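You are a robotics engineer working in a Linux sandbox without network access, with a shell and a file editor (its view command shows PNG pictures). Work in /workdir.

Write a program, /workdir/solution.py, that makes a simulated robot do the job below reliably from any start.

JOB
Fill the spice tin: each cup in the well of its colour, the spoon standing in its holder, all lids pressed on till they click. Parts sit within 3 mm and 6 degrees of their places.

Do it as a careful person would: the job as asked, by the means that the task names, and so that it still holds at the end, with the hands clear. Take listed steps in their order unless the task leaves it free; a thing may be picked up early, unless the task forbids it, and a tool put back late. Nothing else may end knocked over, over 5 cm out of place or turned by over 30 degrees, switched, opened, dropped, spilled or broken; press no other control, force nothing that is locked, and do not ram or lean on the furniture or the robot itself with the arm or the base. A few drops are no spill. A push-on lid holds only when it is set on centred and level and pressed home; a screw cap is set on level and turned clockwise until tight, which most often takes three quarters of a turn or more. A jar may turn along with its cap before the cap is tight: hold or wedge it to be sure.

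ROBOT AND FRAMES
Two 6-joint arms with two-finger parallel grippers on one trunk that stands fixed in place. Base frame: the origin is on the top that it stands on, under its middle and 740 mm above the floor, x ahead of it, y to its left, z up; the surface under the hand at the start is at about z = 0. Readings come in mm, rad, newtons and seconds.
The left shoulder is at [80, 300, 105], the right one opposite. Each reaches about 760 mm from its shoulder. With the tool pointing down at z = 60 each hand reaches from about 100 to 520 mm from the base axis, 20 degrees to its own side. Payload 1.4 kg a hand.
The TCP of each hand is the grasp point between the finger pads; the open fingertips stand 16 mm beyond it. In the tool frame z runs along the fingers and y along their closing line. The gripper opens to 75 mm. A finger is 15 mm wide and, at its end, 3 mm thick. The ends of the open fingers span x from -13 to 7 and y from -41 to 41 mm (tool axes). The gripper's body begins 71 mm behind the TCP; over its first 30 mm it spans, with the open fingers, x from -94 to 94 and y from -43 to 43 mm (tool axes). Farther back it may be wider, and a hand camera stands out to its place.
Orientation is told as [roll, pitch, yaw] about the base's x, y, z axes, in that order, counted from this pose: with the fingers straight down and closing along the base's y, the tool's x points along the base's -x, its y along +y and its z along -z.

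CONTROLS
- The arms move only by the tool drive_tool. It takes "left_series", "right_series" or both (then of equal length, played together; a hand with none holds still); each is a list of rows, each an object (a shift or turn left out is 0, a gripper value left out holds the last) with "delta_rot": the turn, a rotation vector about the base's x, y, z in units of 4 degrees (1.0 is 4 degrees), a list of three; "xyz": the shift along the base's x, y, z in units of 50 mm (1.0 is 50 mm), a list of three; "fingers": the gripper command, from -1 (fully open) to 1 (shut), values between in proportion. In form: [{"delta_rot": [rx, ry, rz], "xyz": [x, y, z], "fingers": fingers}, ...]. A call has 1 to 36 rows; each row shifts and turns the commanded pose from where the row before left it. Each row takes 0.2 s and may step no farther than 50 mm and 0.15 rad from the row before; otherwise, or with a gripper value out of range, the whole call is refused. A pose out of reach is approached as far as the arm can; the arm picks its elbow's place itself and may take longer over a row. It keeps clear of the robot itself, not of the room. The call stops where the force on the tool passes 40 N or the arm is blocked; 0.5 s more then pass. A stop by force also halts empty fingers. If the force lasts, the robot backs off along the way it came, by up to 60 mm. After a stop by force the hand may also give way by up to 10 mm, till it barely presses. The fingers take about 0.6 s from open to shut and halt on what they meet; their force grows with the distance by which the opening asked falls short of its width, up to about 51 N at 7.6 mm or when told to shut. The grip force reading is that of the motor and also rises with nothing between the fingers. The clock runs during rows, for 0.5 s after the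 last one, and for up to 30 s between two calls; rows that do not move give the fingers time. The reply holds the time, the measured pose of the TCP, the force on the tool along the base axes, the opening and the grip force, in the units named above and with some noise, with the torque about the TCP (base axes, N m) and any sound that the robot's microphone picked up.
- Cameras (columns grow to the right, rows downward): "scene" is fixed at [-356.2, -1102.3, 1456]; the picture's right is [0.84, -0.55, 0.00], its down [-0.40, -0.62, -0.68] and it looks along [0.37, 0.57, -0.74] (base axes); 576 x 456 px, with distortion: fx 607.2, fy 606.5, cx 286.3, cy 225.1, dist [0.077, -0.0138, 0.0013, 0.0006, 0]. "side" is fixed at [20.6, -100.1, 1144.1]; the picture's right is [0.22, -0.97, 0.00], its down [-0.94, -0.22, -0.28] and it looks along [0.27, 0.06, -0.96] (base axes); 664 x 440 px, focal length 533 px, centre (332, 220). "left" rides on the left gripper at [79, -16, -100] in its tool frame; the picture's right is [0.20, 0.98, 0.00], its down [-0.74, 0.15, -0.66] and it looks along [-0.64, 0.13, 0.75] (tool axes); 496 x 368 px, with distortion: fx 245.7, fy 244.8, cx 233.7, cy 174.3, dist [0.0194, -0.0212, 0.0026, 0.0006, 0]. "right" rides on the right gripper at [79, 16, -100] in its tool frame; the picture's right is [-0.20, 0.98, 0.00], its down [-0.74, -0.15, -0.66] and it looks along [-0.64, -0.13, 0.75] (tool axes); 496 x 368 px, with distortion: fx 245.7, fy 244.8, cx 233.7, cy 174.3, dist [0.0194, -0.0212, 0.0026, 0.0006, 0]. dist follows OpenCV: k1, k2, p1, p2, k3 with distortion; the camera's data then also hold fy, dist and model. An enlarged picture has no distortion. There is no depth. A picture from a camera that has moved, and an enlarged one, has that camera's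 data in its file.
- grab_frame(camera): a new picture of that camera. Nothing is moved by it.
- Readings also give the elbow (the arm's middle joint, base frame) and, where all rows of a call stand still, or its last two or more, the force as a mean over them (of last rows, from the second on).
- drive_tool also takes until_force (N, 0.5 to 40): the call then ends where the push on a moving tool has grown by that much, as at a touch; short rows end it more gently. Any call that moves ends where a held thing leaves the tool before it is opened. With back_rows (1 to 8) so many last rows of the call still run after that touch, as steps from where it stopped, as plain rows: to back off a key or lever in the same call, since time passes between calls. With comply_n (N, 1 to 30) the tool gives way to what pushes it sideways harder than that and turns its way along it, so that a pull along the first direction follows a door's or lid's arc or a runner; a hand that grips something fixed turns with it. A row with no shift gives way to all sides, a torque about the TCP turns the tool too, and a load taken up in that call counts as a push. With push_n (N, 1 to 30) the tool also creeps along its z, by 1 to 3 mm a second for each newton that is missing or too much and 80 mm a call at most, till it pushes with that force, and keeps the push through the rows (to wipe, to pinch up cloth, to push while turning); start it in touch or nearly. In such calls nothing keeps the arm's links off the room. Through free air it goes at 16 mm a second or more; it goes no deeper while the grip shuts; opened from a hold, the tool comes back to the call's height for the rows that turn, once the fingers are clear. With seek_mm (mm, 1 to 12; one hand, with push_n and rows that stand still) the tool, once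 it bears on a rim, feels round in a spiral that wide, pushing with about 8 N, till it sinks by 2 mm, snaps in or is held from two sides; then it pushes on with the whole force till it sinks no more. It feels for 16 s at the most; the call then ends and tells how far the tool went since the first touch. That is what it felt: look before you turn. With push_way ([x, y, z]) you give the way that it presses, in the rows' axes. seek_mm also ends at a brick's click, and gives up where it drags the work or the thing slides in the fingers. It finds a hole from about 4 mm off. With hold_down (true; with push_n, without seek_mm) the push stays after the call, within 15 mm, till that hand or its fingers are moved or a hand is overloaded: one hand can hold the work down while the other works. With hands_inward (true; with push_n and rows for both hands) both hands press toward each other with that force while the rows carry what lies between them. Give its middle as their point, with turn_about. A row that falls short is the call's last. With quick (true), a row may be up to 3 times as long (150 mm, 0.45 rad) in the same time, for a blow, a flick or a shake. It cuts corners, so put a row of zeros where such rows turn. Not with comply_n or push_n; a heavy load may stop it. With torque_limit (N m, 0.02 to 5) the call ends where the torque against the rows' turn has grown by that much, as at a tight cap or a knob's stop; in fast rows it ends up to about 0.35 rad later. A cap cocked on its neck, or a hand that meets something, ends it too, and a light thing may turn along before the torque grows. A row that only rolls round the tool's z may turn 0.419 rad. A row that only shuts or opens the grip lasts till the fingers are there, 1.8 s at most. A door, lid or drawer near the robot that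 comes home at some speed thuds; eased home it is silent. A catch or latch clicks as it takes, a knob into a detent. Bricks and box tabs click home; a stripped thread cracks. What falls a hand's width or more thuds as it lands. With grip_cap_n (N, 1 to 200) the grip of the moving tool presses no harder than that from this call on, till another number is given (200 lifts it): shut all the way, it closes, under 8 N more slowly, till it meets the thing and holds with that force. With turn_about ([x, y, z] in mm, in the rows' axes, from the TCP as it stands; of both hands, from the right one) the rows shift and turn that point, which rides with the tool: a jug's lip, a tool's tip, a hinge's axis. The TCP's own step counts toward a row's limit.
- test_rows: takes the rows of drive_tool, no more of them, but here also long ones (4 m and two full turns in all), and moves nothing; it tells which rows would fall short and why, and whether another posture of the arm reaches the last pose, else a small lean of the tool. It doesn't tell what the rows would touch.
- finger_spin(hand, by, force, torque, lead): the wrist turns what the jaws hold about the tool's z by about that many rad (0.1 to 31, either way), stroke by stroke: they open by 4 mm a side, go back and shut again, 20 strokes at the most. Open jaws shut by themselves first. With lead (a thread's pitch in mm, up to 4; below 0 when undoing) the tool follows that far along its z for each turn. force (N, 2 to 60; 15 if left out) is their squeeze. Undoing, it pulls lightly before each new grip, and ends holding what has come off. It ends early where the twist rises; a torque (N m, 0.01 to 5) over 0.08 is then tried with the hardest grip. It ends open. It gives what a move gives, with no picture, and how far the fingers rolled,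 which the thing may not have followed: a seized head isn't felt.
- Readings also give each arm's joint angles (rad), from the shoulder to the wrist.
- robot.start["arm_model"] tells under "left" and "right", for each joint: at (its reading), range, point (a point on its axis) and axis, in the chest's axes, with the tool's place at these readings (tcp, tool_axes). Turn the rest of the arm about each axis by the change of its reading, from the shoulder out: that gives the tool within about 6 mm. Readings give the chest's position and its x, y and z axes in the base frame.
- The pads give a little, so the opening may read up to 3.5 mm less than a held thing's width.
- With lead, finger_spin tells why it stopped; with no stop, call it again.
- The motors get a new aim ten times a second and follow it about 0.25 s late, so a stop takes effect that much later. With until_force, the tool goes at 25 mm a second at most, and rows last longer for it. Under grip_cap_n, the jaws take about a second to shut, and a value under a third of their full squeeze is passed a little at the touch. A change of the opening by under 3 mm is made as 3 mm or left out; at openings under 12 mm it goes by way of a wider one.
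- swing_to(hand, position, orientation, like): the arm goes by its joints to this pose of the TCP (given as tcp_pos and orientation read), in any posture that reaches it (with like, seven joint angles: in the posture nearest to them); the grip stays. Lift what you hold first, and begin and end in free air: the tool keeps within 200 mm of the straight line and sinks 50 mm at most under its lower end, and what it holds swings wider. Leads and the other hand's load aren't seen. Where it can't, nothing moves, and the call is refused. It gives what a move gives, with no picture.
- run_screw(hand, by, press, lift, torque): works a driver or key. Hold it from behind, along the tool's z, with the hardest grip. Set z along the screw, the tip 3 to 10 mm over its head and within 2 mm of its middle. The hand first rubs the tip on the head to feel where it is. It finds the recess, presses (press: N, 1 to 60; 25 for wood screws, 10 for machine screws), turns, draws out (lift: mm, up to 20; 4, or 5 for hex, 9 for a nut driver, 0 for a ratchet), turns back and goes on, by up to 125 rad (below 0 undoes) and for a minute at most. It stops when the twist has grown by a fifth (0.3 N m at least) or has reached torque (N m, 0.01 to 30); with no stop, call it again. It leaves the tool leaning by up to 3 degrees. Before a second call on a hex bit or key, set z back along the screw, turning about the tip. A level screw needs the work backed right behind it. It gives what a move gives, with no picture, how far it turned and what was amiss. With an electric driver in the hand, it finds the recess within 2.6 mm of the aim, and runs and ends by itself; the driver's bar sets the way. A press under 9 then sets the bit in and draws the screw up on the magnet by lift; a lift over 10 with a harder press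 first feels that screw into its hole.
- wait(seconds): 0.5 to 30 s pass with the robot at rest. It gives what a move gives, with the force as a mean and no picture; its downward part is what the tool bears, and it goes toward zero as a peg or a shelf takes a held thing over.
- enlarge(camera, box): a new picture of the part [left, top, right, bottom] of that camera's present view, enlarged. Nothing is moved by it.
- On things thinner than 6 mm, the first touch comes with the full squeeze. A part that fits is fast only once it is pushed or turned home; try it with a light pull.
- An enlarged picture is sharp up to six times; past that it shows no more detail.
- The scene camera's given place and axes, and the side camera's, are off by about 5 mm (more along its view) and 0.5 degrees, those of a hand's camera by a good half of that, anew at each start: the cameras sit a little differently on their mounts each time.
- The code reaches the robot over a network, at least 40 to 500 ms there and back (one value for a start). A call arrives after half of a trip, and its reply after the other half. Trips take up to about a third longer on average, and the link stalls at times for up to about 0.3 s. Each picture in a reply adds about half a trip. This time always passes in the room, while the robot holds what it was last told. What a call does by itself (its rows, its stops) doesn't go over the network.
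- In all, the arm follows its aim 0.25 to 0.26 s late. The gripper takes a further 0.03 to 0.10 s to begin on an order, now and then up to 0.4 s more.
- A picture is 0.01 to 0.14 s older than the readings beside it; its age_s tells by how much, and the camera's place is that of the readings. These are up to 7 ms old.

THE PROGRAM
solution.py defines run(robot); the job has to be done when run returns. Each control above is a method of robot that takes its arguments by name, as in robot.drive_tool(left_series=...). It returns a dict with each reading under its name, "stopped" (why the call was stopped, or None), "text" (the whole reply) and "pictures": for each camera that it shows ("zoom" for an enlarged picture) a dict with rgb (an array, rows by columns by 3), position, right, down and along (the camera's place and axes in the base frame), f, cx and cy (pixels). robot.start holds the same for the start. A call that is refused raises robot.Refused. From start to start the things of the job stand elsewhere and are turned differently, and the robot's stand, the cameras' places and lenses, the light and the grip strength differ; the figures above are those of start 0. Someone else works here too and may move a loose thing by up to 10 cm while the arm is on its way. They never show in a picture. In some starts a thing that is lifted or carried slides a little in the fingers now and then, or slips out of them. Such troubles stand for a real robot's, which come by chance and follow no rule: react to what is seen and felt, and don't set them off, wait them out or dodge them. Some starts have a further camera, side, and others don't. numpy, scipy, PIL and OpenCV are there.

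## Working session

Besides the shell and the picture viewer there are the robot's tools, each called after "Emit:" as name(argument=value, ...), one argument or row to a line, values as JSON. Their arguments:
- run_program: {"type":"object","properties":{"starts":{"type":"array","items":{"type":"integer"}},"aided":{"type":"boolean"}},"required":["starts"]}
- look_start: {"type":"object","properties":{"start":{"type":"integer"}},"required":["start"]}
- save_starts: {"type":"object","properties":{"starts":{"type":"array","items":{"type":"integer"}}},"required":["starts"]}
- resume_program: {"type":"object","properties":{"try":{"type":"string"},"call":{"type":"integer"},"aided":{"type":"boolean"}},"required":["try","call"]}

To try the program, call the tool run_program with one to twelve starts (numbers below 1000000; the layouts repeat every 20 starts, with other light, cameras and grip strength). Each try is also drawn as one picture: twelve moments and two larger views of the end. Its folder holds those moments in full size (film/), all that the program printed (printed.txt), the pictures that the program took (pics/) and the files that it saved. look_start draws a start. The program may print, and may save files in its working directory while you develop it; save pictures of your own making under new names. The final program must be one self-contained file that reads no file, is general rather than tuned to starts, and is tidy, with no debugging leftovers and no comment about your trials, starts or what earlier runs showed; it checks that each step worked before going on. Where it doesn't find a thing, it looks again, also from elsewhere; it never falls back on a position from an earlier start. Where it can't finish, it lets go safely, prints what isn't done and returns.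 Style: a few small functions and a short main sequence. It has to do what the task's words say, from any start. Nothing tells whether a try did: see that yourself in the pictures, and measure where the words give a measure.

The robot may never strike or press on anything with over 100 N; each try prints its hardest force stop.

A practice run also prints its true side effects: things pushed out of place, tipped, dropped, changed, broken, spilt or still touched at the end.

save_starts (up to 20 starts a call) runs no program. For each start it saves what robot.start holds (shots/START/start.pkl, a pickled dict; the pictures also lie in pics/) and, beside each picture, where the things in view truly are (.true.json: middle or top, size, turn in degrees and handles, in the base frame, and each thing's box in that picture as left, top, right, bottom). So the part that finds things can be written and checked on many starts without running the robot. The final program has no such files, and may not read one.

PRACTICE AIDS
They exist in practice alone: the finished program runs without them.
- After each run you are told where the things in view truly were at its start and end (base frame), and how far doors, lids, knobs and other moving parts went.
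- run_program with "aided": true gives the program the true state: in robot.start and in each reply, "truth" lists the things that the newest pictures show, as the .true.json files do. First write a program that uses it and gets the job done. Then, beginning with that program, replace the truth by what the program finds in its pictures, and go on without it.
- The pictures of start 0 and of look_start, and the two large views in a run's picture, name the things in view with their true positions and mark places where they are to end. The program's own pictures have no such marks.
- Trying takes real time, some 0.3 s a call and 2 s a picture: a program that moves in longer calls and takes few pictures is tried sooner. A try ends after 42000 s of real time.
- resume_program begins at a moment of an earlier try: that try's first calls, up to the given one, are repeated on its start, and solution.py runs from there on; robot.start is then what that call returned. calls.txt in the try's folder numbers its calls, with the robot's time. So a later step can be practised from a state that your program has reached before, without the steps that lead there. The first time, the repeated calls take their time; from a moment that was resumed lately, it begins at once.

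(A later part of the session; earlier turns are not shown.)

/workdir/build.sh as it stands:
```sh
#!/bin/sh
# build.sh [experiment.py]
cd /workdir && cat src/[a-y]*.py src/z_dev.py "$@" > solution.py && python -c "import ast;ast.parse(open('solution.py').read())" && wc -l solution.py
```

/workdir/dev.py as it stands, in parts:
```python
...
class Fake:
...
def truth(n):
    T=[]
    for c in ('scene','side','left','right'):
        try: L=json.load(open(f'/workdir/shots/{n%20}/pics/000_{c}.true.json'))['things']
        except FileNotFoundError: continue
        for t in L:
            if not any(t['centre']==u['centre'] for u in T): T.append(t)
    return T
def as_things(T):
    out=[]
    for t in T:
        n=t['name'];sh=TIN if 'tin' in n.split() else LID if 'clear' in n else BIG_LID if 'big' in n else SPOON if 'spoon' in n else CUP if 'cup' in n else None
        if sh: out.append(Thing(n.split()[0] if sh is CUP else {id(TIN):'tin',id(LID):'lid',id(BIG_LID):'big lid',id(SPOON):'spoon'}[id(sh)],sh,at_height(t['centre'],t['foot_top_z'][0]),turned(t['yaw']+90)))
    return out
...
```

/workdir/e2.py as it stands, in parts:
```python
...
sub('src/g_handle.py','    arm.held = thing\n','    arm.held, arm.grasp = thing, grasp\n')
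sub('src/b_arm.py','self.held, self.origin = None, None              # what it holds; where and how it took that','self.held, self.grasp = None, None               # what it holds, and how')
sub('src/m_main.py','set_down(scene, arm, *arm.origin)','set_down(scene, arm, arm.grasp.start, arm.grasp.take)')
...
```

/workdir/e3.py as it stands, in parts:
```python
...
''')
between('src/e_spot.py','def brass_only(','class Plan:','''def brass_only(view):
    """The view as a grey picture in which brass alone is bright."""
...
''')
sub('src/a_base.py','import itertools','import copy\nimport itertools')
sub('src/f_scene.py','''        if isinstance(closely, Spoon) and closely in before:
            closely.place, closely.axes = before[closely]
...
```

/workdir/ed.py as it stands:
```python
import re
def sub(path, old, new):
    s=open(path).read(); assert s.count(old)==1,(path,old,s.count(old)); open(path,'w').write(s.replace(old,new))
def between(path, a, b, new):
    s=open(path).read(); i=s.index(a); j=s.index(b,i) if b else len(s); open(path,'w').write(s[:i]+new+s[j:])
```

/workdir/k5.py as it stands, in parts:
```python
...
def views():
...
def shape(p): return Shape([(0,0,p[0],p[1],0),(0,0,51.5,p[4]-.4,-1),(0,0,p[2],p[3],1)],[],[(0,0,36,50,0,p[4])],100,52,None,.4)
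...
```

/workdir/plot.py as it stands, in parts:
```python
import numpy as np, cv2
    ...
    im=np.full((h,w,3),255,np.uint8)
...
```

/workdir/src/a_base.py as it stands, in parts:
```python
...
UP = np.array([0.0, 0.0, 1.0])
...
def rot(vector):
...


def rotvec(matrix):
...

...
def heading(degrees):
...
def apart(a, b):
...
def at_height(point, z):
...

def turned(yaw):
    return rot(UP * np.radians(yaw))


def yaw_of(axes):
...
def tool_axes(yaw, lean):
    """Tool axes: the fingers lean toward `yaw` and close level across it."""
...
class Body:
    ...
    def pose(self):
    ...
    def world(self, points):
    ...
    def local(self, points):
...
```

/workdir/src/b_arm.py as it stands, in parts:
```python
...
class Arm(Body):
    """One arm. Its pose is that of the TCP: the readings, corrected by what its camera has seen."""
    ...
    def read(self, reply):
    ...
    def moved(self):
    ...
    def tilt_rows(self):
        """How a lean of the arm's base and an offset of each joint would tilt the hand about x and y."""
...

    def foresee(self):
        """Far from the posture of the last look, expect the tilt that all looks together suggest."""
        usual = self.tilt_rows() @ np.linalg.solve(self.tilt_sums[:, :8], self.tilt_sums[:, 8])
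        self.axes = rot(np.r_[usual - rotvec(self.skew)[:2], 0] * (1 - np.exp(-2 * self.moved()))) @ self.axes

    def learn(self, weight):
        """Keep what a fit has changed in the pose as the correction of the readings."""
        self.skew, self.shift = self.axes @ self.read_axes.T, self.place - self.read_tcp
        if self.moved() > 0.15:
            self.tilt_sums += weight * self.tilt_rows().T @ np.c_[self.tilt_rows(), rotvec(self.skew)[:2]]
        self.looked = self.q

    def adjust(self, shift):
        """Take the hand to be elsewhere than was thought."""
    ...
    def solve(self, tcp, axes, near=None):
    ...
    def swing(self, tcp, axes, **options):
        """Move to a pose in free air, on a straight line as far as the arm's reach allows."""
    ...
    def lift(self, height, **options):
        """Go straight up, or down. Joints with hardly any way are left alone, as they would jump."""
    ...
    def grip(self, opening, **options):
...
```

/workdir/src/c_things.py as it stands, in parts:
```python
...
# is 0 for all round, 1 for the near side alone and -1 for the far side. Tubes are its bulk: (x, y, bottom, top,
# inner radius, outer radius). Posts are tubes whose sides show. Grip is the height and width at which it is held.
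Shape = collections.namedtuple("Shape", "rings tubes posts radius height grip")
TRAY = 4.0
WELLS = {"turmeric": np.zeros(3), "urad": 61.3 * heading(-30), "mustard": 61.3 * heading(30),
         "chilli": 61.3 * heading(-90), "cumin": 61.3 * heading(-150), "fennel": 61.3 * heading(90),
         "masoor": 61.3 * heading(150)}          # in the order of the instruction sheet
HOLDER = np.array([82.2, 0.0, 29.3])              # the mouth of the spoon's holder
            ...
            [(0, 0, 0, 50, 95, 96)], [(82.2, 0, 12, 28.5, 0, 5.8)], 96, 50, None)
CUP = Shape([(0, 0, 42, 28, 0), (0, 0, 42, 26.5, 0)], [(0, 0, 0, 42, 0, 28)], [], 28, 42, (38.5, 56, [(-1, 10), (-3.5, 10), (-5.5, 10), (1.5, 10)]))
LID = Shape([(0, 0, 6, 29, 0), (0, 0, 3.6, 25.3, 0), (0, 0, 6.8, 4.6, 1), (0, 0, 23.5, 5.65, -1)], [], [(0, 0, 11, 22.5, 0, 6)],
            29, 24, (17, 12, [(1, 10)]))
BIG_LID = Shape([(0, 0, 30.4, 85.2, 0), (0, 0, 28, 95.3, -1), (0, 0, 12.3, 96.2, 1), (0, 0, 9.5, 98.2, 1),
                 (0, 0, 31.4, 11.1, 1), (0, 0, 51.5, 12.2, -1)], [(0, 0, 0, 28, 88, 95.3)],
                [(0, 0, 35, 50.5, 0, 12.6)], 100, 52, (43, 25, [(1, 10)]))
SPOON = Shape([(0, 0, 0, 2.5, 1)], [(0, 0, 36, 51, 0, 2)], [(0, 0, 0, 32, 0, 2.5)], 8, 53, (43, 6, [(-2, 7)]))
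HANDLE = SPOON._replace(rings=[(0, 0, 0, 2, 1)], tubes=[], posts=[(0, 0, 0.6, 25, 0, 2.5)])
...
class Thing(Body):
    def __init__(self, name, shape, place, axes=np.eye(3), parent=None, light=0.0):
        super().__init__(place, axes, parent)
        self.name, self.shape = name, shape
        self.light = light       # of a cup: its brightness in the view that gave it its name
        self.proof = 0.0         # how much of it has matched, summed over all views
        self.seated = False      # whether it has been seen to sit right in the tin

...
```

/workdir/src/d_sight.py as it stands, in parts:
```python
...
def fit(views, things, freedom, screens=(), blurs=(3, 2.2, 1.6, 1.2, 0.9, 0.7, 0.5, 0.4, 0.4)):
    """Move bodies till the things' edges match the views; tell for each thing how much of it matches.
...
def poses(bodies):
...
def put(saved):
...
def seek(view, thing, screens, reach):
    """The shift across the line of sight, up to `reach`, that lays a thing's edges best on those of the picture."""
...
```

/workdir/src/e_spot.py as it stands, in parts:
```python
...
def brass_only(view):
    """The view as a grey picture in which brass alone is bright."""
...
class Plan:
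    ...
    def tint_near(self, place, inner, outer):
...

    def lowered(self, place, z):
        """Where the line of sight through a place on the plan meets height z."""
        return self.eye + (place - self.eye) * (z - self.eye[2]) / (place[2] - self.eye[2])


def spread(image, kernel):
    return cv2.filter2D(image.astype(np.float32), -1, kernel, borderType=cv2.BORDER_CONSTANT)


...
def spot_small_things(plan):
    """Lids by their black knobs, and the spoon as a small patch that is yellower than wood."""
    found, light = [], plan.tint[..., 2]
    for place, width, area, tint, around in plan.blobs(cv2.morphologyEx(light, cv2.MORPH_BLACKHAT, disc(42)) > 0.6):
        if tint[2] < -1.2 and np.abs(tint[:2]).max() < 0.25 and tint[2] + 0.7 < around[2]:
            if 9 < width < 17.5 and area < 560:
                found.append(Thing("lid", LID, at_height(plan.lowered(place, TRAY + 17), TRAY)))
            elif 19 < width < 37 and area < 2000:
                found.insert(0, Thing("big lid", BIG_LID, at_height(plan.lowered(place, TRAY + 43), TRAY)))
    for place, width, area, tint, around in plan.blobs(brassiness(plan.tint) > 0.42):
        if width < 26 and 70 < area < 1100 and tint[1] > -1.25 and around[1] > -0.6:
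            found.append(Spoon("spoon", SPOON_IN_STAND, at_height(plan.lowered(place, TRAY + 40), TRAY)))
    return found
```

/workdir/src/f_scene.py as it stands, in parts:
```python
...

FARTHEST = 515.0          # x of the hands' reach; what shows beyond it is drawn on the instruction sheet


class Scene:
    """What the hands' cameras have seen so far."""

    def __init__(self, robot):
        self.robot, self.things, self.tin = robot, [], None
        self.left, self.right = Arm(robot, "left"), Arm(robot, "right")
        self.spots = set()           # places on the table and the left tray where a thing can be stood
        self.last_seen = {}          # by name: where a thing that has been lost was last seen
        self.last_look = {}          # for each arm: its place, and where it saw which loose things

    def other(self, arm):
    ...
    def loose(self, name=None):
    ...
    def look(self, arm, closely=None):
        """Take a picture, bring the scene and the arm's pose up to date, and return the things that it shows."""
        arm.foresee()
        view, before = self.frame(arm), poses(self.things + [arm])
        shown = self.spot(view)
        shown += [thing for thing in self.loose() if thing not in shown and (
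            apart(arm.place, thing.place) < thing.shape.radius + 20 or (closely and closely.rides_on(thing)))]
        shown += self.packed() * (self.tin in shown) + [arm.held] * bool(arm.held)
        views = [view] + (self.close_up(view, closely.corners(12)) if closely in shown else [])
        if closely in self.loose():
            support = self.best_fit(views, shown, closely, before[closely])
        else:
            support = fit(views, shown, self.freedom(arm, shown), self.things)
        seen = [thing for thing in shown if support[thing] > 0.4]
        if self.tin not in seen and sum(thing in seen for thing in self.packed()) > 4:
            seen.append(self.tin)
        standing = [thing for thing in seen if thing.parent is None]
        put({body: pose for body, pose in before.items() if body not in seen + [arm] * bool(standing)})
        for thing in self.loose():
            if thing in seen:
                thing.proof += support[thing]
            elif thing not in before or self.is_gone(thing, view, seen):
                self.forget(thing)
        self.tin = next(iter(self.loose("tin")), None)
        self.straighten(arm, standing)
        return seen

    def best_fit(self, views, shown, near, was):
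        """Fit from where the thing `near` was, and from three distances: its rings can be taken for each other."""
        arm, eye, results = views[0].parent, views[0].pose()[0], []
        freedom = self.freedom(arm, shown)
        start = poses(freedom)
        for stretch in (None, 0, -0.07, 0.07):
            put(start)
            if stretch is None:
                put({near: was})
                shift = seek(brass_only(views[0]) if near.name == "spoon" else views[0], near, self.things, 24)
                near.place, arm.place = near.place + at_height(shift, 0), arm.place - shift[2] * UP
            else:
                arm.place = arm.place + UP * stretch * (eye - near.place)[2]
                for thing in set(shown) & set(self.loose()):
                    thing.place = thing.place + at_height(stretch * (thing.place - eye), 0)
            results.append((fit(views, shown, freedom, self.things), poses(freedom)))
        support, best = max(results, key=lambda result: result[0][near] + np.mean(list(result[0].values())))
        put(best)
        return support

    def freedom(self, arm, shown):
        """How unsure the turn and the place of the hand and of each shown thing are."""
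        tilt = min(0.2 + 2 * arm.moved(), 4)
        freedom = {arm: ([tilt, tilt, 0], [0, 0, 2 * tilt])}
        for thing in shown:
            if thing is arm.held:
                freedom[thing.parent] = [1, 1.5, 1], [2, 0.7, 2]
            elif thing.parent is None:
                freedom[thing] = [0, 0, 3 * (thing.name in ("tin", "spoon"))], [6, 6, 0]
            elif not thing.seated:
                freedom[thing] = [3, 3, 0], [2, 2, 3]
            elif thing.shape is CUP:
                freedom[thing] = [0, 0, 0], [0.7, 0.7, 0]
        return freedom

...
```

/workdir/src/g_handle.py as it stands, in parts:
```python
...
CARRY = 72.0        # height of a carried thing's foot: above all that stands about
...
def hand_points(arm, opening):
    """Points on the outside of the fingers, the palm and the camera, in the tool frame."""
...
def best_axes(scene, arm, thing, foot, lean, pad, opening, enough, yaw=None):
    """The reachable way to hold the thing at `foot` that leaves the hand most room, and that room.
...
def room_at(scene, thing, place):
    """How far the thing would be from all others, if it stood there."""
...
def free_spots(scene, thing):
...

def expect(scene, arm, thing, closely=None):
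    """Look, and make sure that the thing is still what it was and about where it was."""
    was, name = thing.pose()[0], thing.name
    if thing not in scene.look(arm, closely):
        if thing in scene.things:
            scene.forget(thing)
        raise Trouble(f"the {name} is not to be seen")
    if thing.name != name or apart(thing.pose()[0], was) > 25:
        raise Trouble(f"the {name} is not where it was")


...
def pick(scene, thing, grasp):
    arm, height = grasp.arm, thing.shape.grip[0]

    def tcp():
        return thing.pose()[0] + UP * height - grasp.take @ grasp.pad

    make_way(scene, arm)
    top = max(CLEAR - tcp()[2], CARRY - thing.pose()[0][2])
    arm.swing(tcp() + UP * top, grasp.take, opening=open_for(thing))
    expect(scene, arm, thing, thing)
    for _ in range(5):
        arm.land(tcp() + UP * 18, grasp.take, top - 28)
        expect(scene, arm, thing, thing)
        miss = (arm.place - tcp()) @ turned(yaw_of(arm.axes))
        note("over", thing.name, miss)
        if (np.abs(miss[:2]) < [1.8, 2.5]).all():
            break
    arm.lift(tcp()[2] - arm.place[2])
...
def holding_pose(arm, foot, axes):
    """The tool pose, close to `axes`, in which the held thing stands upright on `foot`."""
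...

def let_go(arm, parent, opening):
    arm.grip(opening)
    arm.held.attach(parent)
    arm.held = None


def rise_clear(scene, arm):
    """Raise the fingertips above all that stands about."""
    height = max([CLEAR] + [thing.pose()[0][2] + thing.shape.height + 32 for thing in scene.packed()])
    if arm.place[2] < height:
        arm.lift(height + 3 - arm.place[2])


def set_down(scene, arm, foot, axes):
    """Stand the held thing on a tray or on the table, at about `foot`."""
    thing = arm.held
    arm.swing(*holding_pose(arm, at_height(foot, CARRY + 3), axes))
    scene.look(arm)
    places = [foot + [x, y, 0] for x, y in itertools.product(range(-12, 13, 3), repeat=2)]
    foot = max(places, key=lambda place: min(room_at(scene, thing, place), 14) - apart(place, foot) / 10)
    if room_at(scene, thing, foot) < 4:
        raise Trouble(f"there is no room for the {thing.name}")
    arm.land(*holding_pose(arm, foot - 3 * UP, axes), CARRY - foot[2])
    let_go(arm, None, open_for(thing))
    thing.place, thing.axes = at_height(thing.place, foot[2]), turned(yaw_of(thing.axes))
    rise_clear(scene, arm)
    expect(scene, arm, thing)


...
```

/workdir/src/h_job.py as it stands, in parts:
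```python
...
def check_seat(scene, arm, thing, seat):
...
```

View /workdir/pics/m.jpg

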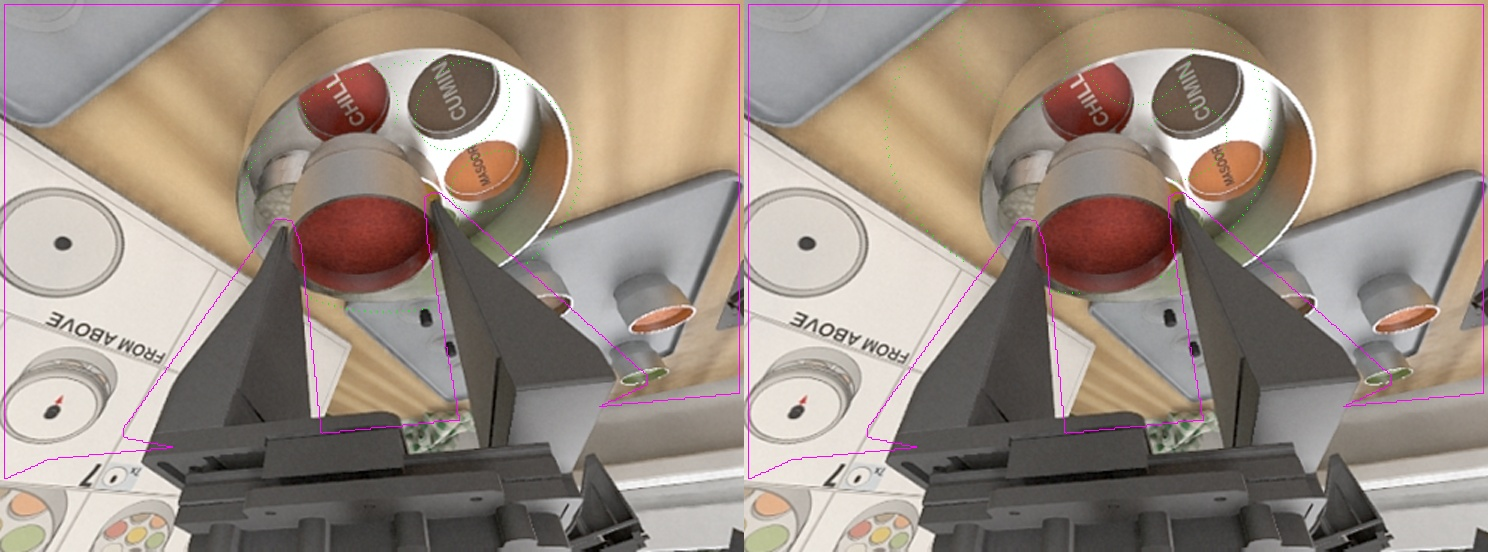

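```bash
cd /workdir && python - <<'E'
from ed import *
f='src/f_scene.py'
sub(f,'''FARTHEST = 515.0          # x of the hands' reach; what shows beyond it is drawn on the instruction sheet
''','''FARTHEST = 515.0          # x of the hands' reach; what shows beyond it is drawn on the instruction sheet
# Where fits start from: errors of the hand's tilt about x and y (rad) and of its height (as a part of the
# camera's height). None stands for the place where the thing was last seen.
GUESSES = [(0, 0, 0), None, (0, 0, -0.07), (0, 0, 0.07), (0.05, 0, 0), (-0.05, 0, 0), (0, 0.05, 0), (0, -0.05, 0)]
''')
between(f,"        if closely in self.loose():\n","        seen = [thing for","""        main = closely if closely in self.loose() else self.tin
        if main in shown and main in before:
            support = self.best_fit(views, shown, main, before[main], 4 if main is closely else 1)
        else:
            support = fit(views, shown, self.freedom(arm, shown), self.things)
""")
between(f,"    def best_fit(","    def freedom(",'''    def best_fit(self, views, shown, main, was, least):
        """Fit from at least so many guesses, and from more while the match is poor: edges can be taken for each other."""
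        view, arm, results = views[0], views[0].parent, []
        freedom = self.freedom(arm, shown)
        start, sights = poses(freedom), {thing: view.local(thing.place) for thing in self.loose() if thing in shown}
        for guess in GUESSES:
            put(start)
            if guess is None:
                put({main: was})
                shift = seek(brass_only(view) if main.name == "spoon" else view, main, self.things, 24)
                main.place, arm.place = main.place + at_height(shift, 0), arm.place - shift[2] * UP
            else:
                arm.place, arm.axes = arm.place + UP * guess[2] * view.pose()[0][2], rot(at_height(guess, 0)) @ arm.axes
                for thing, sight in sights.items():
                    thing.place = sighted(view.pose()[0], view.world(sight), thing.place[2])
            support = fit(views, shown, freedom, self.things)
            results.append(((support[main] + np.mean(list(support.values()))) / 2, support, poses(freedom)))
            match, support, best = max(results, key=lambda result: result[0])
            if len(results) >= least and match > 0.55:
                break
        put(best)
        return support

''')
f='src/e_spot.py'
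between(f,"\n    def lowered(self","\n\ndef spread(","")
s=open(f).read().replace("plan.lowered(place,","sighted(plan.eye, place,");open(f,'w').write(s)
sub('src/a_base.py','def turned(yaw):','''def sighted(eye, point, z):
    """Where the line of sight through a point meets height z."""
    return eye + (point - eye) * (z - eye[2]) / (point[2] - eye[2])


def turned(yaw):''')
E
sed -n '/def blobs/,/^def disc/p' src/e_spot.py | tail -12; python why.py 1 025s7:288 025s39:70,78 | cut -c1-150
```

```text
            patch = labels == label
            if self.free[patch].all():
                middle = self.points[patch].mean(0)
                yield (middle, 2 * CELL * depth[patch].max() - CELL, patch.sum() * CELL ** 2,
                       np.median(self.tint[patch], axis=0), self.tint_near(middle, 16, 26))


def spread(image, kernel):
    return cv2.filter2D(image.astype(np.float32), -1, kernel, borderType=cv2.BORDER_CONSTANT)


def disc(diameter):
025_start7 288 right [ 332. -166.  118.]
    tin 0.30[353, -145] must 0.28 turm 0.38 urad 0.27 spoo 0.21 chil 0.80
    tin 0.79[337, -102] must 0.00 turm 0.77 urad 0.73 spoo 0.00 chil 0.80
   -> [0.64 0.76 0.41] [-0.   -0.    0.35]
025_start39 70 left [281.  23. 178.]
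    tin 0.34[321, -141] lid 0.51[399, 62] spoo 0.86
    tin 0.43[312, -127] lid 0.14[399, 64] spoo 0.86
    tin 0.40[316, -129] lid 0.41[391, 66] spoo 0.86
    tin 0.34[325, -162] lid 0.40[412, 59] spoo 0.86
    tin 0.39[318, -131] lid 0.49[396, 65] spoo 0.86
    tin 0.36[321, -168] lid 0.48[397, 55] spoo 0.86
    tin 0.34[317, -138] lid 0.47[393, 63] spoo 0.86
    tin 0.36[326, -147] lid 0.44[413, 62] spoo 0.86
   -> [-2.89 -0.53 -0.44] [  0.     0.   -10.27]
025_start39 78 left [282.  46. 179.]
    tin 0.40[319, -131] lid 0.44[394, 64] cumi 0.38[287, 77] spoo 0.82
    tin 0.37[306, -112] lid 0.16[394, 67] cumi 0.25[282, 83] spoo 0.82
    tin 0.36[315, -116] lid 0.40[385, 68] cumi 0.50[279, 76] spoo 0.82
    tin 0.34[327, -146] lid 0.48[410, 60] cumi 0.00[291, 76] spoo 0.82
    tin 0.36[319, -116] lid 0.51[400, 71] cumi 0.38[290, 83] spoo 0.82
    tin 0.32[322, -149] lid 0.45[393, 57] cumi 0.36[285, 69] spoo 0.82
    tin 0.39[316, -130] lid 0.42[389, 66] cumi 0.42[283, 76] spoo 0.82
    tin 0.36[322, -131] lid 0.51[403, 64] cumi 0.38[292, 77] spoo 0.82
   -> [-3.55 -0.13 -0.5 ] [  0.     0.   -14.99]
```

```bash
cd /workdir && python - <<'E'
from ed import *
f='src/f_scene.py'
between(f,"# Where fits start from","\n\nclass Scene","")
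between(f,"    def best_fit(","    def freedom(",'''    def best_fit(self, views, shown, main, was, least):
        """Fit from at least so many guesses, and from more while the match is poor: edges can be taken for each other."""
        view, arm, freedom = views[0], views[0].parent, self.freedom(views[0].parent, shown)

        def as_spotted(stretch):
            eye = view.pose()[0]
            arm.place = arm.place + UP * stretch * (eye - main.place)[2]
            for thing in set(shown) & set(self.loose()):
                thing.place = thing.place + at_height(stretch * (thing.place - eye), 0)

        def as_before(tilt):
            put({main: was, arm: (arm.place, rot(tilt) @ arm.axes)})
            shift = seek(brass_only(view) if main.name == "spoon" else view, main, self.things, 24)
            main.place, arm.place = main.place + at_height(shift, 0), arm.place - shift[2] * UP

        guesses = [(as_spotted, 0), (as_before, 0 * UP), (as_spotted, -0.07), (as_spotted, 0.07)]
        start, results = poses(freedom), []
        for guess, amount in guesses + [(as_before, 0.05 * heading(way)) for way in range(0, 360, 90)]:
            put(start)
            guess(amount)
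            support = fit(views, shown, freedom, self.things)
            results.append(((support[main] + np.mean(list(support.values()))) / 2, support, poses(freedom)))
            match, support, best = max(results, key=lambda result: result[0])
            if len(results) >= least and match > 0.55:
                break
        put(best)
        return support

''')
f='src/e_spot.py'
sub(f,"self.tint_near(middle, 16, 26))\n",'''self.tint_near(middle, 16, 26))

    def lowered(self, place, z):
        """Where the line of sight through a place on the plan meets height z."""
        return self.eye + (place - self.eye) * (z - self.eye[2]) / (place[2] - self.eye[2])
''')
s=open(f).read().replace("sighted(plan.eye, place,","plan.lowered(place,");open(f,'w').write(s)
between('src/a_base.py','def sighted(','def turned(','')
E
python why.py 1 025s7:288 025s39:70,78,86 | cut -c1-150 | awk '/^025|->/ || /tin 0.[6-9]/'
```

```text
025_start7 288 right [ 332. -166.  118.]
    tin 0.79[337, -102] must 0.00 turm 0.77 urad 0.73 spoo 0.00 chil 0.80
   -> [0.64 0.76 0.41] [-0.   -0.    0.35]
025_start39 70 left [281.  23. 178.]
    tin 0.80[310, -118] lid 0.18[399, 68] spoo 0.86
   -> [ 2.29  2.74 -0.4 ] [ 0.   -0.   -8.12]
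025_start39 78 left [282.  46. 179.]
   -> [-0.1   0.02 -0.52] [  0.     0.   -26.19]
025_start39 86 left [282.  48. 179.]
   -> [-0.51 -0.07 -0.58] [  0.     0.   -28.61]
```

```bash
cd /workdir && cat > t29.py <<'E'
from dev import *
D=pickle.load(open('skew.pkl','rb'))
def reg(f,lam):
    def go(L):
        out=[];n=len(f(L[0]));N=np.eye(n)*lam;p=np.zeros(n);pq=None;last=0
        for l in L:
            h=f(l);m=9 if pq is None else np.abs(l[1]-pq).max();u=h@np.linalg.solve(N,p);out.append(last+(u-last)*(1-np.exp(-2*m)))
            if m>.15: N=N+np.outer(h,h);p=p+h*l[5][2]
            last=l[5][2];pq=l[1]
        return out
    return go
M={'last':lambda L:[0]+[l[5][2] for l in L[:-1]],'zero':reg(lambda l:np.zeros(1),1),'mean':reg(lambda l:np.ones(1),1),
'J':reg(lambda l:np.r_[1,l[6][2]/200],.25),'xy':reg(lambda l:np.r_[1,(l[3][:2]-[300,0])/200],.25)}
E={k:[] for k in M};Z=[]
for run,d in D.items():
  for s,L in d.items():
    if run=='025_start39' and s=='left': L=L[:9]
    if len(L)<5: continue
    big=[i for i in range(1,len(L)) if np.abs(L[i][1]-L[i-1][1]).max()>.4];Z+=[L[i][5][2] for i in big]
    for k,f in M.items():
        p=f(L);E[k]+=[abs(p[i]-L[i][5][2]) for i in big]
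for k,e in E.items(): print(k,len(e),np.percentile(e,[50,75,90,97,100]))
print(np.percentile(Z,[0,3,25,50,75,97,100]))
E
python t29.py
```

```text
last 561 [ 1.77  3.13  4.7   6.13 15.46]
zero 561 [ 1.54  2.63  3.96  6.56 18.92]
mean 561 [ 1.5   2.52  3.83  5.45 17.95]
J 561 [ 1.39  2.45  3.97  5.67 17.48]
xy 561 [ 1.15  2.43  3.71  5.83 17.22]
[-8.42 -4.35 -0.82  0.93  2.18  6.19 20.93]
```

```bash
cd /workdir && for r in runs/025_start* runs/024_start*; do echo -n "$r "; grep -h "watch" $r/notes.txt | tail -1; done; grep -h "TROUBLE" runs/025_start{0,6,7}/notes.txt
```

```text
runs/025_start0 [103] watch [79.2, 85.8] [1.8, 1.1, -1.9]
runs/025_start13 [291] watch [73.7, 83.6] [2.8, -4.2, 0.5]
runs/025_start28 [107] watch [74.2, 83.0] [4.9, 16.3, -11.7]
runs/025_start39 runs/025_start6 [98] watch [76.0, 85.3] [-10.5, -12.3, -1.7]
runs/025_start7 [113] watch [78.0, 85.9] [1.6, -0.6, 1.2]
runs/024_start0 [88] watch [80.1, 86.0] [-0.7, 2.0, -1.6]
runs/024_start13 [108] watch [73.2, 83.3] [2.2, -2.6, 0.2]
runs/024_start6 [87] watch [75.6, 84.9] [-11.5, -10.2, -1.9]
runs/024_start7 [92] watch [79.0, 85.9] [2.6, -0.2, -0.5]
[272] TROUBLE the chilli cup: stopped in row 8 (left hand): the held thing left the tool; the commanded pose is now the measured one
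[469] TROUBLE the lid of the chilli cup: the lid is not to be seen
[289] TROUBLE the chilli cup: the tin is not where it was
[718] TROUBLE the lid of the fennel cup: the lid is not to be seen
[732] TROUBLE the lid of the fennel cup: there is no room for the lid
```

```bash
cd /workdir && python - <<'E'
import glob,re,collections,numpy as np
Z=collections.defaultdict(list)
for f in glob.glob('runs/02[345]_start*/notes.txt'):
    name=None
    for l in open(f):
        m=re.match(r'\[\d+\] fetch (big lid|\w+)',l)
        if m: name=m[1]
        m=re.match(r'\[\d+\] top \[(.*?)\]',l)
        if m and name: z=float(m[1].split(',')[2]);Z[name].append(z+(41 if 'lid' in name else 4))
for k,v in Z.items(): print(k,len(v),np.percentile(v,[0,10,50,90,100]).round(1))
E
grep -n "CARRY" src/*.py | cut -c1-170
```

```text
turmeric 5 [71.4 73.2 76.7 78.5 78.6]
urad 5 [67.5 69.2 74.6 78.1 78.5]
mustard 5 [74.2 75.  77.6 79.4 80.2]
chilli 5 [73.9 74.6 76.  77.9 78.9]
cumin 5 [72.9 73.9 76.8 78.3 78.8]
fennel 5 [74.4 74.4 76.9 79.7 81.2]
masoor 5 [68.5 70.5 78.  78.7 78.9]
lid 39 [ 70.7  73.8  77.  101.8 106.3]
big lid 3 [69.9 70.1 71.  71.4 71.5]
src/g_handle.py:3:CARRY = 72.0        # height of a carried thing's foot: above all that stands about
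src/g_handle.py:38:        if all(arm.reaches(tcp + UP * rise, axes) for rise in (CARRY + 8 - foot[2], 0)):
src/g_handle.py:107:    top = max(CLEAR - tcp()[2], CARRY - thing.pose()[0][2])
src/g_handle.py:130:    arm.lift(CARRY - thing.pose()[0][2])
src/g_handle.py:180:    arm.swing(*holding_pose(arm, at_height(foot, CARRY + 3), axes))
src/g_handle.py:186:    arm.land(*holding_pose(arm, foot - 3 * UP, axes), CARRY - foot[2])
src/g_handle.py:213:        arm.settle(*holding_pose(arm, above, grasp.leave), CARRY - above[2], 0.7 * within)
src/g_handle.py:227:    grasp.arm.swing(*holding_pose(grasp.arm, at_height(goal, CARRY + 3), grasp.leave))
src/h_job.py:174:    arm.swing(*holding_pose(arm, at_height(mouth, CARRY + 3), grasp.leave))
src/h_job.py:178:    arm.land(*holding_pose(arm, at_height(tin.world(HOLDER), 58), grasp.leave), CARRY - 58)
src/m_main.py:13:        arm.lift(max(CARRY - thing.pose()[0][2], 0))
```

```bash
cd /workdir && python - <<'E'
from ed import *
import re
f='src/c_things.py'
sub(f,'''inner radius, outer radius). Posts are tubes whose sides show. Grip is the height and width at which it is held.
Shape = collections.namedtuple("Shape", "rings tubes posts radius height grip")
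''','''inner radius, outer radius). Posts are tubes whose sides show.
Shape = collections.namedtuple("Shape", "rings tubes posts radius height grip")
# The height and the width at which a thing is pinched, the points (x, z in the tool frame) that may pinch it, and
# the height at which its foot travels: above all that it passes over, even as the arm sags.
Grip = collections.namedtuple("Grip", "height width pads carry")
''')
sub(f,'''CUP = Shape([(0, 0, 42, 28, 0), (0, 0, 42, 26.5, 0)], [(0, 0, 0, 42, 0, 28)], [], 28, 42, (38.5, 56, [(-1, 10), (-3.5, 10), (-5.5, 10), (1.5, 10)]))
LID = Shape([(0, 0, 6, 29, 0), (0, 0, 3.6, 25.3, 0), (0, 0, 6.8, 4.6, 1), (0, 0, 23.5, 5.65, -1)], [], [(0, 0, 11, 22.5, 0, 6)],
            29, 24, (17, 12, [(1, 10)]))
''','''CUP = Shape([(0, 0, 42, 28, 0), (0, 0, 42, 26.5, 0)], [(0, 0, 0, 42, 0, 28)], [], 28, 42,
            Grip(38.5, 56, [(-1, 10), (-3.5, 10), (-5.5, 10), (1.5, 10)], 78))
LID = Shape([(0, 0, 6, 29, 0), (0, 0, 3.6, 25.3, 0), (0, 0, 6.8, 4.6, 1), (0, 0, 23.5, 5.65, -1)], [],
            [(0, 0, 11, 22.5, 0, 6)], 29, 24, Grip(17, 12, [(1, 10)], 80))
''')
sub(f,"100, 52, (43, 25, [(1, 10)]))","100, 52, Grip(43, 25, [(1, 10)], 98))")
sub(f,"8, 53, (43, 6, [(-2, 7)]))","8, 53, Grip(43, 6, [(-2, 7)], 72))")
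sub(f,"        self.name, self.shape = name, shape\n","        self.name, self.shape, self.grip = name, shape, shape and shape.grip\n")
for f in ('src/g_handle.py','src/h_job.py','src/m_main.py'):
    s=open(f).read()
    for i,n in enumerate(('height','width','pads')): s=s.replace('.shape.grip[%d]'%i,'.grip.'+n)
    open(f,'w').write(s)
f='src/g_handle.py'
sub(f,"CARRY = 72.0        # height of a carried thing's foot: above all that stands about\n","")
sub(f,"for rise in (CARRY + 8 - foot[2], 0)","for rise in (thing.grip.carry + 8 - foot[2], 0)")
sub(f,"CARRY - thing.pose()[0][2])\n    arm.swing","thing.grip.carry - thing.pose()[0][2])\n    arm.swing")
sub(f,"arm.lift(CARRY - thing.pose()[0][2])","arm.lift(thing.grip.carry - thing.pose()[0][2])")
sub(f,"    arm.swing(*holding_pose(arm, at_height(foot, CARRY + 3), axes))\n","    carry(arm, foot, axes)\n")
sub(f,"axes), CARRY - foot[2])","axes), thing.grip.carry - foot[2])")
sub(f,"grasp.leave), CARRY - above[2],","grasp.leave), arm.held.grip.carry - above[2],")
sub(f,"    grasp.arm.swing(*holding_pose(grasp.arm, at_height(goal, CARRY + 3), grasp.leave))\n","    carry(grasp.arm, goal, grasp.leave)\n")
sub(f,"def let_go(",'''def carry(arm, goal, axes):
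    arm.swing(*holding_pose(arm, at_height(goal, arm.held.grip.carry + 3), axes))


def let_go(''')
sub(f,"    rise_clear(scene, arm)\n    expect(scene, arm, thing)\n","    rise_clear(scene, arm)\n    expect(scene, arm, thing)\n")
sub(f,"def expect(scene, arm, thing, closely=None):\n    \"\"\"Look, and make","def expect(scene, arm, thing):\n    \"\"\"Look closely, and make")
sub(f,"scene.look(arm, closely):","scene.look(arm, thing):")
for f in ('src/g_handle.py','src/h_job.py'):
    s=open(f).read().replace("expect(scene, arm, thing, thing)","expect(scene, arm, thing)");open(f,'w').write(s)
f='src/h_job.py'
sub(f,"    arm.swing(*holding_pose(arm, at_height(mouth, CARRY + 3), grasp.leave))\n","    carry(arm, mouth, grasp.leave)\n")
sub(f,"CARRY - 58)","spoon.grip.carry - 58)")
sub(f,"    rise_clear(scene, arm)\n    check_seat(scene, helper","    rise_clear(scene, arm)\n    arm.adjust(-arm.shift)\n    check_seat(scene, helper")
sub('src/m_main.py',"max(CARRY - thing","max(thing.grip.carry - thing")
f='src/b_arm.py'
between(f,"    def foresee(self):","    def learn(",'''    def foresee(self):
        """Far from the posture of the last look, expect the height as read and the tilt that all looks suggest."""
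        usual = self.tilt_rows() @ np.linalg.solve(self.tilt_sums[:, :8], self.tilt_sums[:, 8])
        part = 1 - np.exp(-2 * self.moved())
        self.axes = rot(part * np.r_[usual - rotvec(self.skew)[:2], 0]) @ self.axes
        self.place = self.place - part * self.shift * UP

''')
f='src/f_scene.py'
sub(f,"""            seen.append(self.tin)
""","""            seen.append(self.tin)
        if main in shown and main not in seen:          # that casts doubt on the rest
            seen = [thing for thing in seen if support[thing] > 0.6 or thing is arm.held]
""")
E
grep -n "CARRY\|grip\[" src/*.py t6.py t9.py; cat t6.py; time python t6.py 0 2>&1 | tail -24 | cut -c1-200
```

```text
from dev import *
note=lambda *a:None
import dev;dev.note=note
for n in range(int(sys.argv[1]),20,2):
    st=pickle.load(open(f'shots/{n}/start.pkl','rb'));S=Scene(Fake(st));S.things=as_things(truth(n));S.tin=S.loose('tin')[0]
    for t in S.things: t.proof=2
    H=[t.place for t in S.loose() if t.place[1]>S.tin.place[1]+100];S.spots={tuple(((a+b)/2).round()) for a,b in itertools.combinations_with_replacement(H,2)}
    S.spots|={(x,y,0) for x in range(180,int(S.tin.place[0])-140,20) for y in range(-400,100,20) if abs(y-S.tin.place[1])<60}
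    out=[];t0=time.process_time()
    if n==0: print([len(lookouts(S,a,s)) for a in(S.right,S.left) for s in((0,0),(-70,65),(30,-60))])
    for sp in S.loose('spoon'): sp.parent=S.tin;sp.place=at_height(HOLDER,4);sp.axes=np.eye(3)
    def desc(g): return '%d'%round(np.degrees(np.arccos(-g.take[2,2])))
    def pick(S,t,g): out.append(('L' if g.arm is S.left else 'R')+desc(g))
    def set_down(S,a,spot,ax): cur.place=spot;out[-1]+='>' if spot[2] else '~'
    dev.pick=pick;dev.set_down=set_down
    def do(name,base,seat):
        global cur
        if not S.loose(name): out.append('('+name+')');return
        cur=find(S,name)
        try: t,g=fetch(S,name,base.world(seat))
        except Trouble as e: out.append('FAIL:'+name);t=cur;g=None
        if g and t.shape is CUP:
            P=base.world(seat)+UP*38.5+(hand_points(g.arm,61)-g.pad)@g.leave.T;out[-1]+='[%.1f]'%min(e.gap(P) for e in S.things if e is not t)
        t.parent=base;t.place=seat;t.axes=np.eye(3);t.seated=True
    for w in WELLS: do(w,S.tin,WELLS[w]+UP*4)
    for w in WELLS:
        if S.packed(w): do('lid',S.packed(w)[0],UP*37)
    do('big lid',S.tin,UP*41)
    print(n,' '.join(out).replace('> ','>').replace('~ ','~'),'%.0fs'%(time.process_time()-t0))
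[6, 6, 6, 5, 4, 5]
0 L10~R10[48.5] L10~R10[5.3] R15[5.1] L10~R10[6.7] R20[6.9] L10~R15[7.2] L10~R10[3.2] R10 R10 R10 L10~R10 L10~R10 L10~R10 L10~R10 (big lid) 4s
2 L10~R10[53.5] L10~R10[5.6] R15[5.3] L10~R10[7.0] R20[6.1] L10~R15[6.4] L10~R10[2.6] R10 R10 R10 L10~R10 L10~R10 L10~R10 L10~R10 (big lid) 4s
4 R15[53.8] L10>R10[5.7] R10[5.4] R10[6.8] R10[6.6] L10>R10[6.0] R10[3.3] R10 R10 R10 R15 L20>R10 L10>R10 L10>R10 (big lid) 3s
6 R10[55.0] R15[8.2] R10[5.1] R10[7.1] R10[6.3] L15>R10[6.3] R10[2.6] R10 R10 R10 R10 R20 L10>R10 L10>R10 (big lid) 3s
8 L10~R10[47.3] L10~R15[5.8] R20[5.3] L10~R10[6.6] L10~R10[7.1] L10~R20[7.2] L10~R10[2.6] R10 R10 R15 L10~R10 L10~R10 L10~R10 L10~R10 (big lid) 8s
10 R10[55.0] R10[7.8] R10[5.3] R10[6.5] R10[6.8] R20[6.3] R10[2.7] R10 R10 R10 R10 R10 L10>R10 L10>R10 (big lid) 2s
12 L10~R10[46.6] L10~R10[5.8] R10[5.8] L10~R10[6.5] R10[6.6] L10~R10[7.2] R20[3.5] R10 R10 R10 L15~R10 L10~R10 L10~R10 L10~R10 (big lid) 3s
14 L10~R10[55.0] L10~R10[6.5] R15[6.5] L10~R10[6.5] R20[5.9] L10~R15[6.0] L10~R10[2.2] R10 R10 R10 L10~R10 L10~R10 L10~R10 L10~R10 R10 4s
16 L10~R10[55.0] L10~R10[6.4] R15[6.5] L10~R10[6.7] R20[5.9] L10~R20[5.7] L10~R10[2.3] R10 R10 R15 L10~R10 L10~R10 L10~R10 L10~R10 R10 5s
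18 L10~R10[46.2] L10~R10[6.2] R10[5.6] L10~R10[7.1] R15[6.9] L10~R10[7.1] R20[3.5] R10 R10 R10 L10~R10 L10~R10 L10~R10 L10~R10 (big lid) 3s
real	0m41.902s
user	0m41.638s
sys	0m0.074s
```

```bash
cd /workdir && python - <<'E'
from dev import *
for n in range(20):
    T=as_things(truth(n));tin=[t for t in T if t.name=='tin'][0]
    B=[t for t in T if t.name=='big lid']
    if B: print(n,tin.place.round(),tin.local(B[0].place).round(),end=' | ')
E
echo; (python t6.py 1 | cut -c1-170)
```

```text
13 [ 359. -201.    0.] [ -77. -360.    4.] | 14 [ 385. -101.    0.] [ -36. -358.    4.] | 16 [402. -98.   0.] [ -64. -348.    4.] | 
1 R20[50.3] L15~R10[5.8] R10[5.4] R15[7.1] R10[5.9] L10>R10[6.6] R10[2.8] R10 R10 R10 R15 L10>R10 L10>R10 L10>R10 (big lid) 5s
3 L10~R10[46.5] L10~R10[5.6] R15[6.4] L10~R10[6.9] R15[6.5] L10~R15[6.5] L10~R10[2.7] R10 R10 R10 L10~R10 L10~R10 L10~R10 L10~R10 (big lid) 5s
5 L20~R10[54.5] L20~R10[5.7] R10[5.4] R20[6.4] R10[6.7] L10>R10[6.8] R10[2.5] R10 R10 R10 R20 L15>R10 L10>R10 L10>R10 (big lid) 5s
7 FAIL:turmeric L10~R10[5.1] R10[6.2] L10~R10[6.2] R15[7.3] L10~R10[6.4] L10~R10[2.8] R10 R10 R10 L10~R10 L10~R10 L10~R10 L10~R10 (big lid) 35s
9 R15[52.7] L10>R10[5.5] R10[5.6] R10[6.6] R10[6.5] L10>R10[6.6] R10[2.7] R10 R10 R10 R15 L20>R10 L10>R10 L10>R10 (big lid) 3s
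11 L10~R10[44.0] L10~R10[5.7] R15[5.7] L10~R10[6.8] R20[6.2] L10~R15[6.7] L10~R10[2.4] R10 R10 R10 L10~R10 L10~R10 L10~R10 L10~R10 (big lid) 5s
13 L20~R10[55.0] L20~R10[5.6] R10[6.0] R20[6.4] R10[6.4] L10>R10[7.2] R10[2.3] R10 R10 R10 L10>R10 L10>R10 L10>R10 (lid) R10 5s
15 L10~R10[48.1] L10~R10[5.1] R15[5.4] L10~R10[6.4] R20[6.6] L10~R15[7.0] L10~R10[2.9] R10 R10 R10 L10~R10 L10~R10 L10~R10 L10~R10 (big lid) 4s
17 L15~R10[55.0] L15~R10[5.5] R10[6.1] R20[6.0] R10[6.5] L10>R10[6.1] R10[3.2] R10 R10 R10 R20 L15>R10 L10>R10 L10>R10 (big lid) 4s
19 FAIL:turmeric L10>R20[6.3] R10[5.4] L10>R10[6.8] R15[6.4] L10>R10[6.5] L10>R10[2.7] R10 R10 R10 L10>R10 L10>R10 L10>R10 L10>R10 (big lid) 25s
```

```bash
cd /workdir && cat > t29.py <<'E'
from dev import *
import dev;dev.note=lambda *a:None
for n in (7,19):
    st=pickle.load(open(f'shots/{n}/start.pkl','rb'));S=Scene(Fake(st));S.things=as_things(truth(n));S.tin=S.loose('tin')[0]
    for t in S.things: t.proof=2
    H=[t.place for t in S.loose() if t.place[1]>S.tin.place[1]+100];S.spots={tuple(((a+b)/2).round()) for a,b in itertools.combinations_with_replacement(H,2)}
    S.spots|={(x,y,0) for x in range(180,int(S.tin.place[0])-140,20) for y in range(-400,100,20) if abs(y-S.tin.place[1])<60}
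    t=S.loose('turmeric')[0];print(n,S.tin.place,t.place,len(free_spots(S,t)))
    def awkward(spot): return max(apart(spot,S.right.chain.base),apart(spot,S.left.chain.base)-60)-3*min(room_at(S,t,spot),30)
    for sp in sorted(free_spots(S,t),key=awkward)[:6]:
        print(sp,room_at(S,t,sp).__round__(),[(round(best_axes(S,S.right,t,sp,l,np.array([-1,0,10]),75,12)[1],1),round(best_axes(S,S.left,t,sp,l,np.array([-1,0,10]),61,6)[1],1)) for l in (10,20,30)])
    print([round(best_axes(S,S.left,t,t.place,l,np.array([-1,0,10]),75,12)[1],1) for l in (10,20,30)])
E
python t29.py | sed 's/np.float64//g'
```

```text
7 [ 332. -100.    0.] [194. 276.   4.] 18
[180 -60   0] 33 [(12, 6), (12, 6), (12, 6)]
[180 -80   0] 29 [(12, 6), (12, 6), (12, 6)]
[ 180 -100    0] 28 [(12, 6), (12, 6), (12, 6)]
[ 180 -120    0] 29 [(12, 6), (12, 6), (12, 6)]
[ 180 -140    0] 33 [(12, -inf), (12, 6), (12, 6)]
[237. 135.   4.] 13 [(-inf, (6.0)), ((8.3), (6.0)), ((6.7), 6)]
[(-6.4), (-10.1), (-13.3)]
19 [ 310. -105.    0.] [188. 278.   4.] 8
[237. 139.   4.] 13 [(-inf, 6), ((6.7), 6), ((8.7), 6)]
[341. 136.   4.] 12 [(-inf, 6), (-inf, 6), ((8.4), 6)]
[188. 278.   4.] 36 [(-inf, (-7.0)), (-inf, (-10.0)), (-inf, (-23.8))]
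[239. 230.   4.] 13 [(-inf, 6), (-inf, 6), (-inf, 6)]
[239. 231.   4.] 13 [(-inf, 6), (-inf, 6), (-inf, 6)]
[343. 228.   4.] 12 [(-inf, 6), (-inf, 6), (-inf, 6)]
[(-12.7), (-16.5), (-23.8)]
```

```bash
cd /workdir && cat x7.py; cat runs/026_start0/printed.txt | cut -c1-250 | head -40; python - <<'E'
from dev import *
d=pickle.load(open('runs/025_start7/log.pkl','rb'));F=Fake(d['start']);a=Arm(F,'left');print(a.chain.limits.T)
for i,l in enumerate(d['log'][:140]):
    if 'left_tcp_pos' in l['r']:
        a.read(l['r'])
        if apart(a.place,a.chain.base)<150 and l['name']=='drive_tool':
            P=a.world(hand_points(a,a.width));D=np.linalg.norm((P-a.chain.base)[:,:2],axis=1)
            print(i+1,a.place.round(),round(yaw_of(a.axes)),D.min().round(),a.local(P[D.argmin()]).round(),'reach' in l['r']['text'])
E
```

```text
def run(robot):
    S=Scene(robot)
    for arm in (S.right,S.left):
      for lean,z,b in ((10,28,0),(10,28,-40),(10,50,30),(20,28,0),(10,110,0)) if arm is S.right else ((10,28,0),(10,50,-30)):
        out=[]
        for turn in (0,30,60,90,-45):
            lo,hi=90,240
            for _ in range(5):
                dist=(lo+hi)/2;tcp=at_height(arm.chain.base+dist*heading(b),z);ax=tool_axes(b+turn,lean)
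                rows=[{'xyz':list((at_height(tcp,130)-arm.read_tcp)/50),'delta_rot':list(np.degrees(rotvec(ax@arm.read_axes.T))/4)},{'xyz':[0,0,(z-130)/50]}]
                t=robot.test_rows(**{arm.side+'_series':rows})['text']
                if 'body' in t or 'short' in t.replace('fall short','').replace('falls short','')[:0]: lo=dist;why=t
                else: hi=dist;ok=t
            tcp=at_height(arm.chain.base+hi*heading(b),z);P=tcp+hand_points(arm,38)@ax.T
            out.append((turn,round(hi),round(np.linalg.norm((P-arm.chain.base)[:,:2],axis=1).min())))
        print(arm.side,lean,z,b,out)
    print(why[:300]);print(ok[:200])
right 10 28 0 [(0, 184, 72), (30, 170, 65), (60, 132, 70), (90, 132, 88), (-45, 118, 47)]
right 10 28 -40 [(0, 184, 72), (30, 170, 65), (60, 132, 70), (90, 137, 93), (-45, 128, 57)]
right 10 50 30 [(0, 179, 68), (30, 160, 57), (60, 132, 70), (90, 132, 88), (-45, 113, 43)]
right 20 28 0 [(0, 202, 76), (30, 179, 66), (60, 137, 74), (90, 95, 50), (-45, 128, 49)]
right 10 110 0 [(0, 113, 3), (30, 95, 17), (60, 109, 49), (90, 113, 69), (-45, 99, 29)]
left 10 28 0 [(0, 184, 72), (30, 113, 44), (60, 132, 70), (90, 132, 88), (-45, 132, 61)]
left 10 50 -30 [(0, 174, 63), (30, 99, 31), (60, 128, 66), (90, 132, 88), (-45, 118, 47)]
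left hand would fall short: row 2 (row 2: the arm would meet the robot's body; short by 4.0 mm and 0.0 rad; no clear posture reaches the last pose from here; it does with the tool turned by [-0.07, 0.244, -0.052] rad about the base axes)
every row is in reach
[[-2.58 -1.54  0.03 -1.54  0.03 -2.06]
 [ 3.02  2.06  3.05  1.54  3.11  2.06]]
119 [188. 283. 120.] -74 73.0 [  7. -57. -40.] False
122 [196. 281.  71.] -74 82.0 [  7. -57. -40.] False
125 [196. 280.  53.] -74 83.0 [  7. -57. -40.] False
126 [196. 281.  52.] -74 84.0 [ 40. -45. -65.] False
129 [196. 281. 119.] -74 84.0 [ 40. -45. -65.] False
```

```bash
cd /workdir && cat > x7.py <<'E'
def run(robot):
    S=Scene(robot);arm=S.left;R={}
    for lean,z,op in ((10,52,-1),(10,30,0),(20,52,-1),(0,52,-1),(10,52,1)):
        out=[]
        for turn in range(-105,106,15):
            lo,hi=80,208;b=-10
            for _ in range(6):
                dist=(lo+hi)/2;tcp=at_height(arm.chain.base+dist*heading(b),z);ax=tool_axes(b+turn,lean)
                rows=[{'xyz':list((at_height(tcp,130)-arm.read_tcp)/50),'delta_rot':list(np.degrees(rotvec(ax@arm.read_axes.T))/4),'fingers':op},{'xyz':[0,0,(z-130)/50]}]
                t=robot.test_rows(**{arm.side+'_series':rows})['text']
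                if 'every row' not in t: lo=dist;why=t
                else: hi=dist
            out.append('%d:%d%s'%(turn,hi,'' if 'body' in why else '*'))
        print(lean,z,op,' '.join(out))
E
./build.sh x7.py && echo ok
```

```text
1482 solution.py
ok
```

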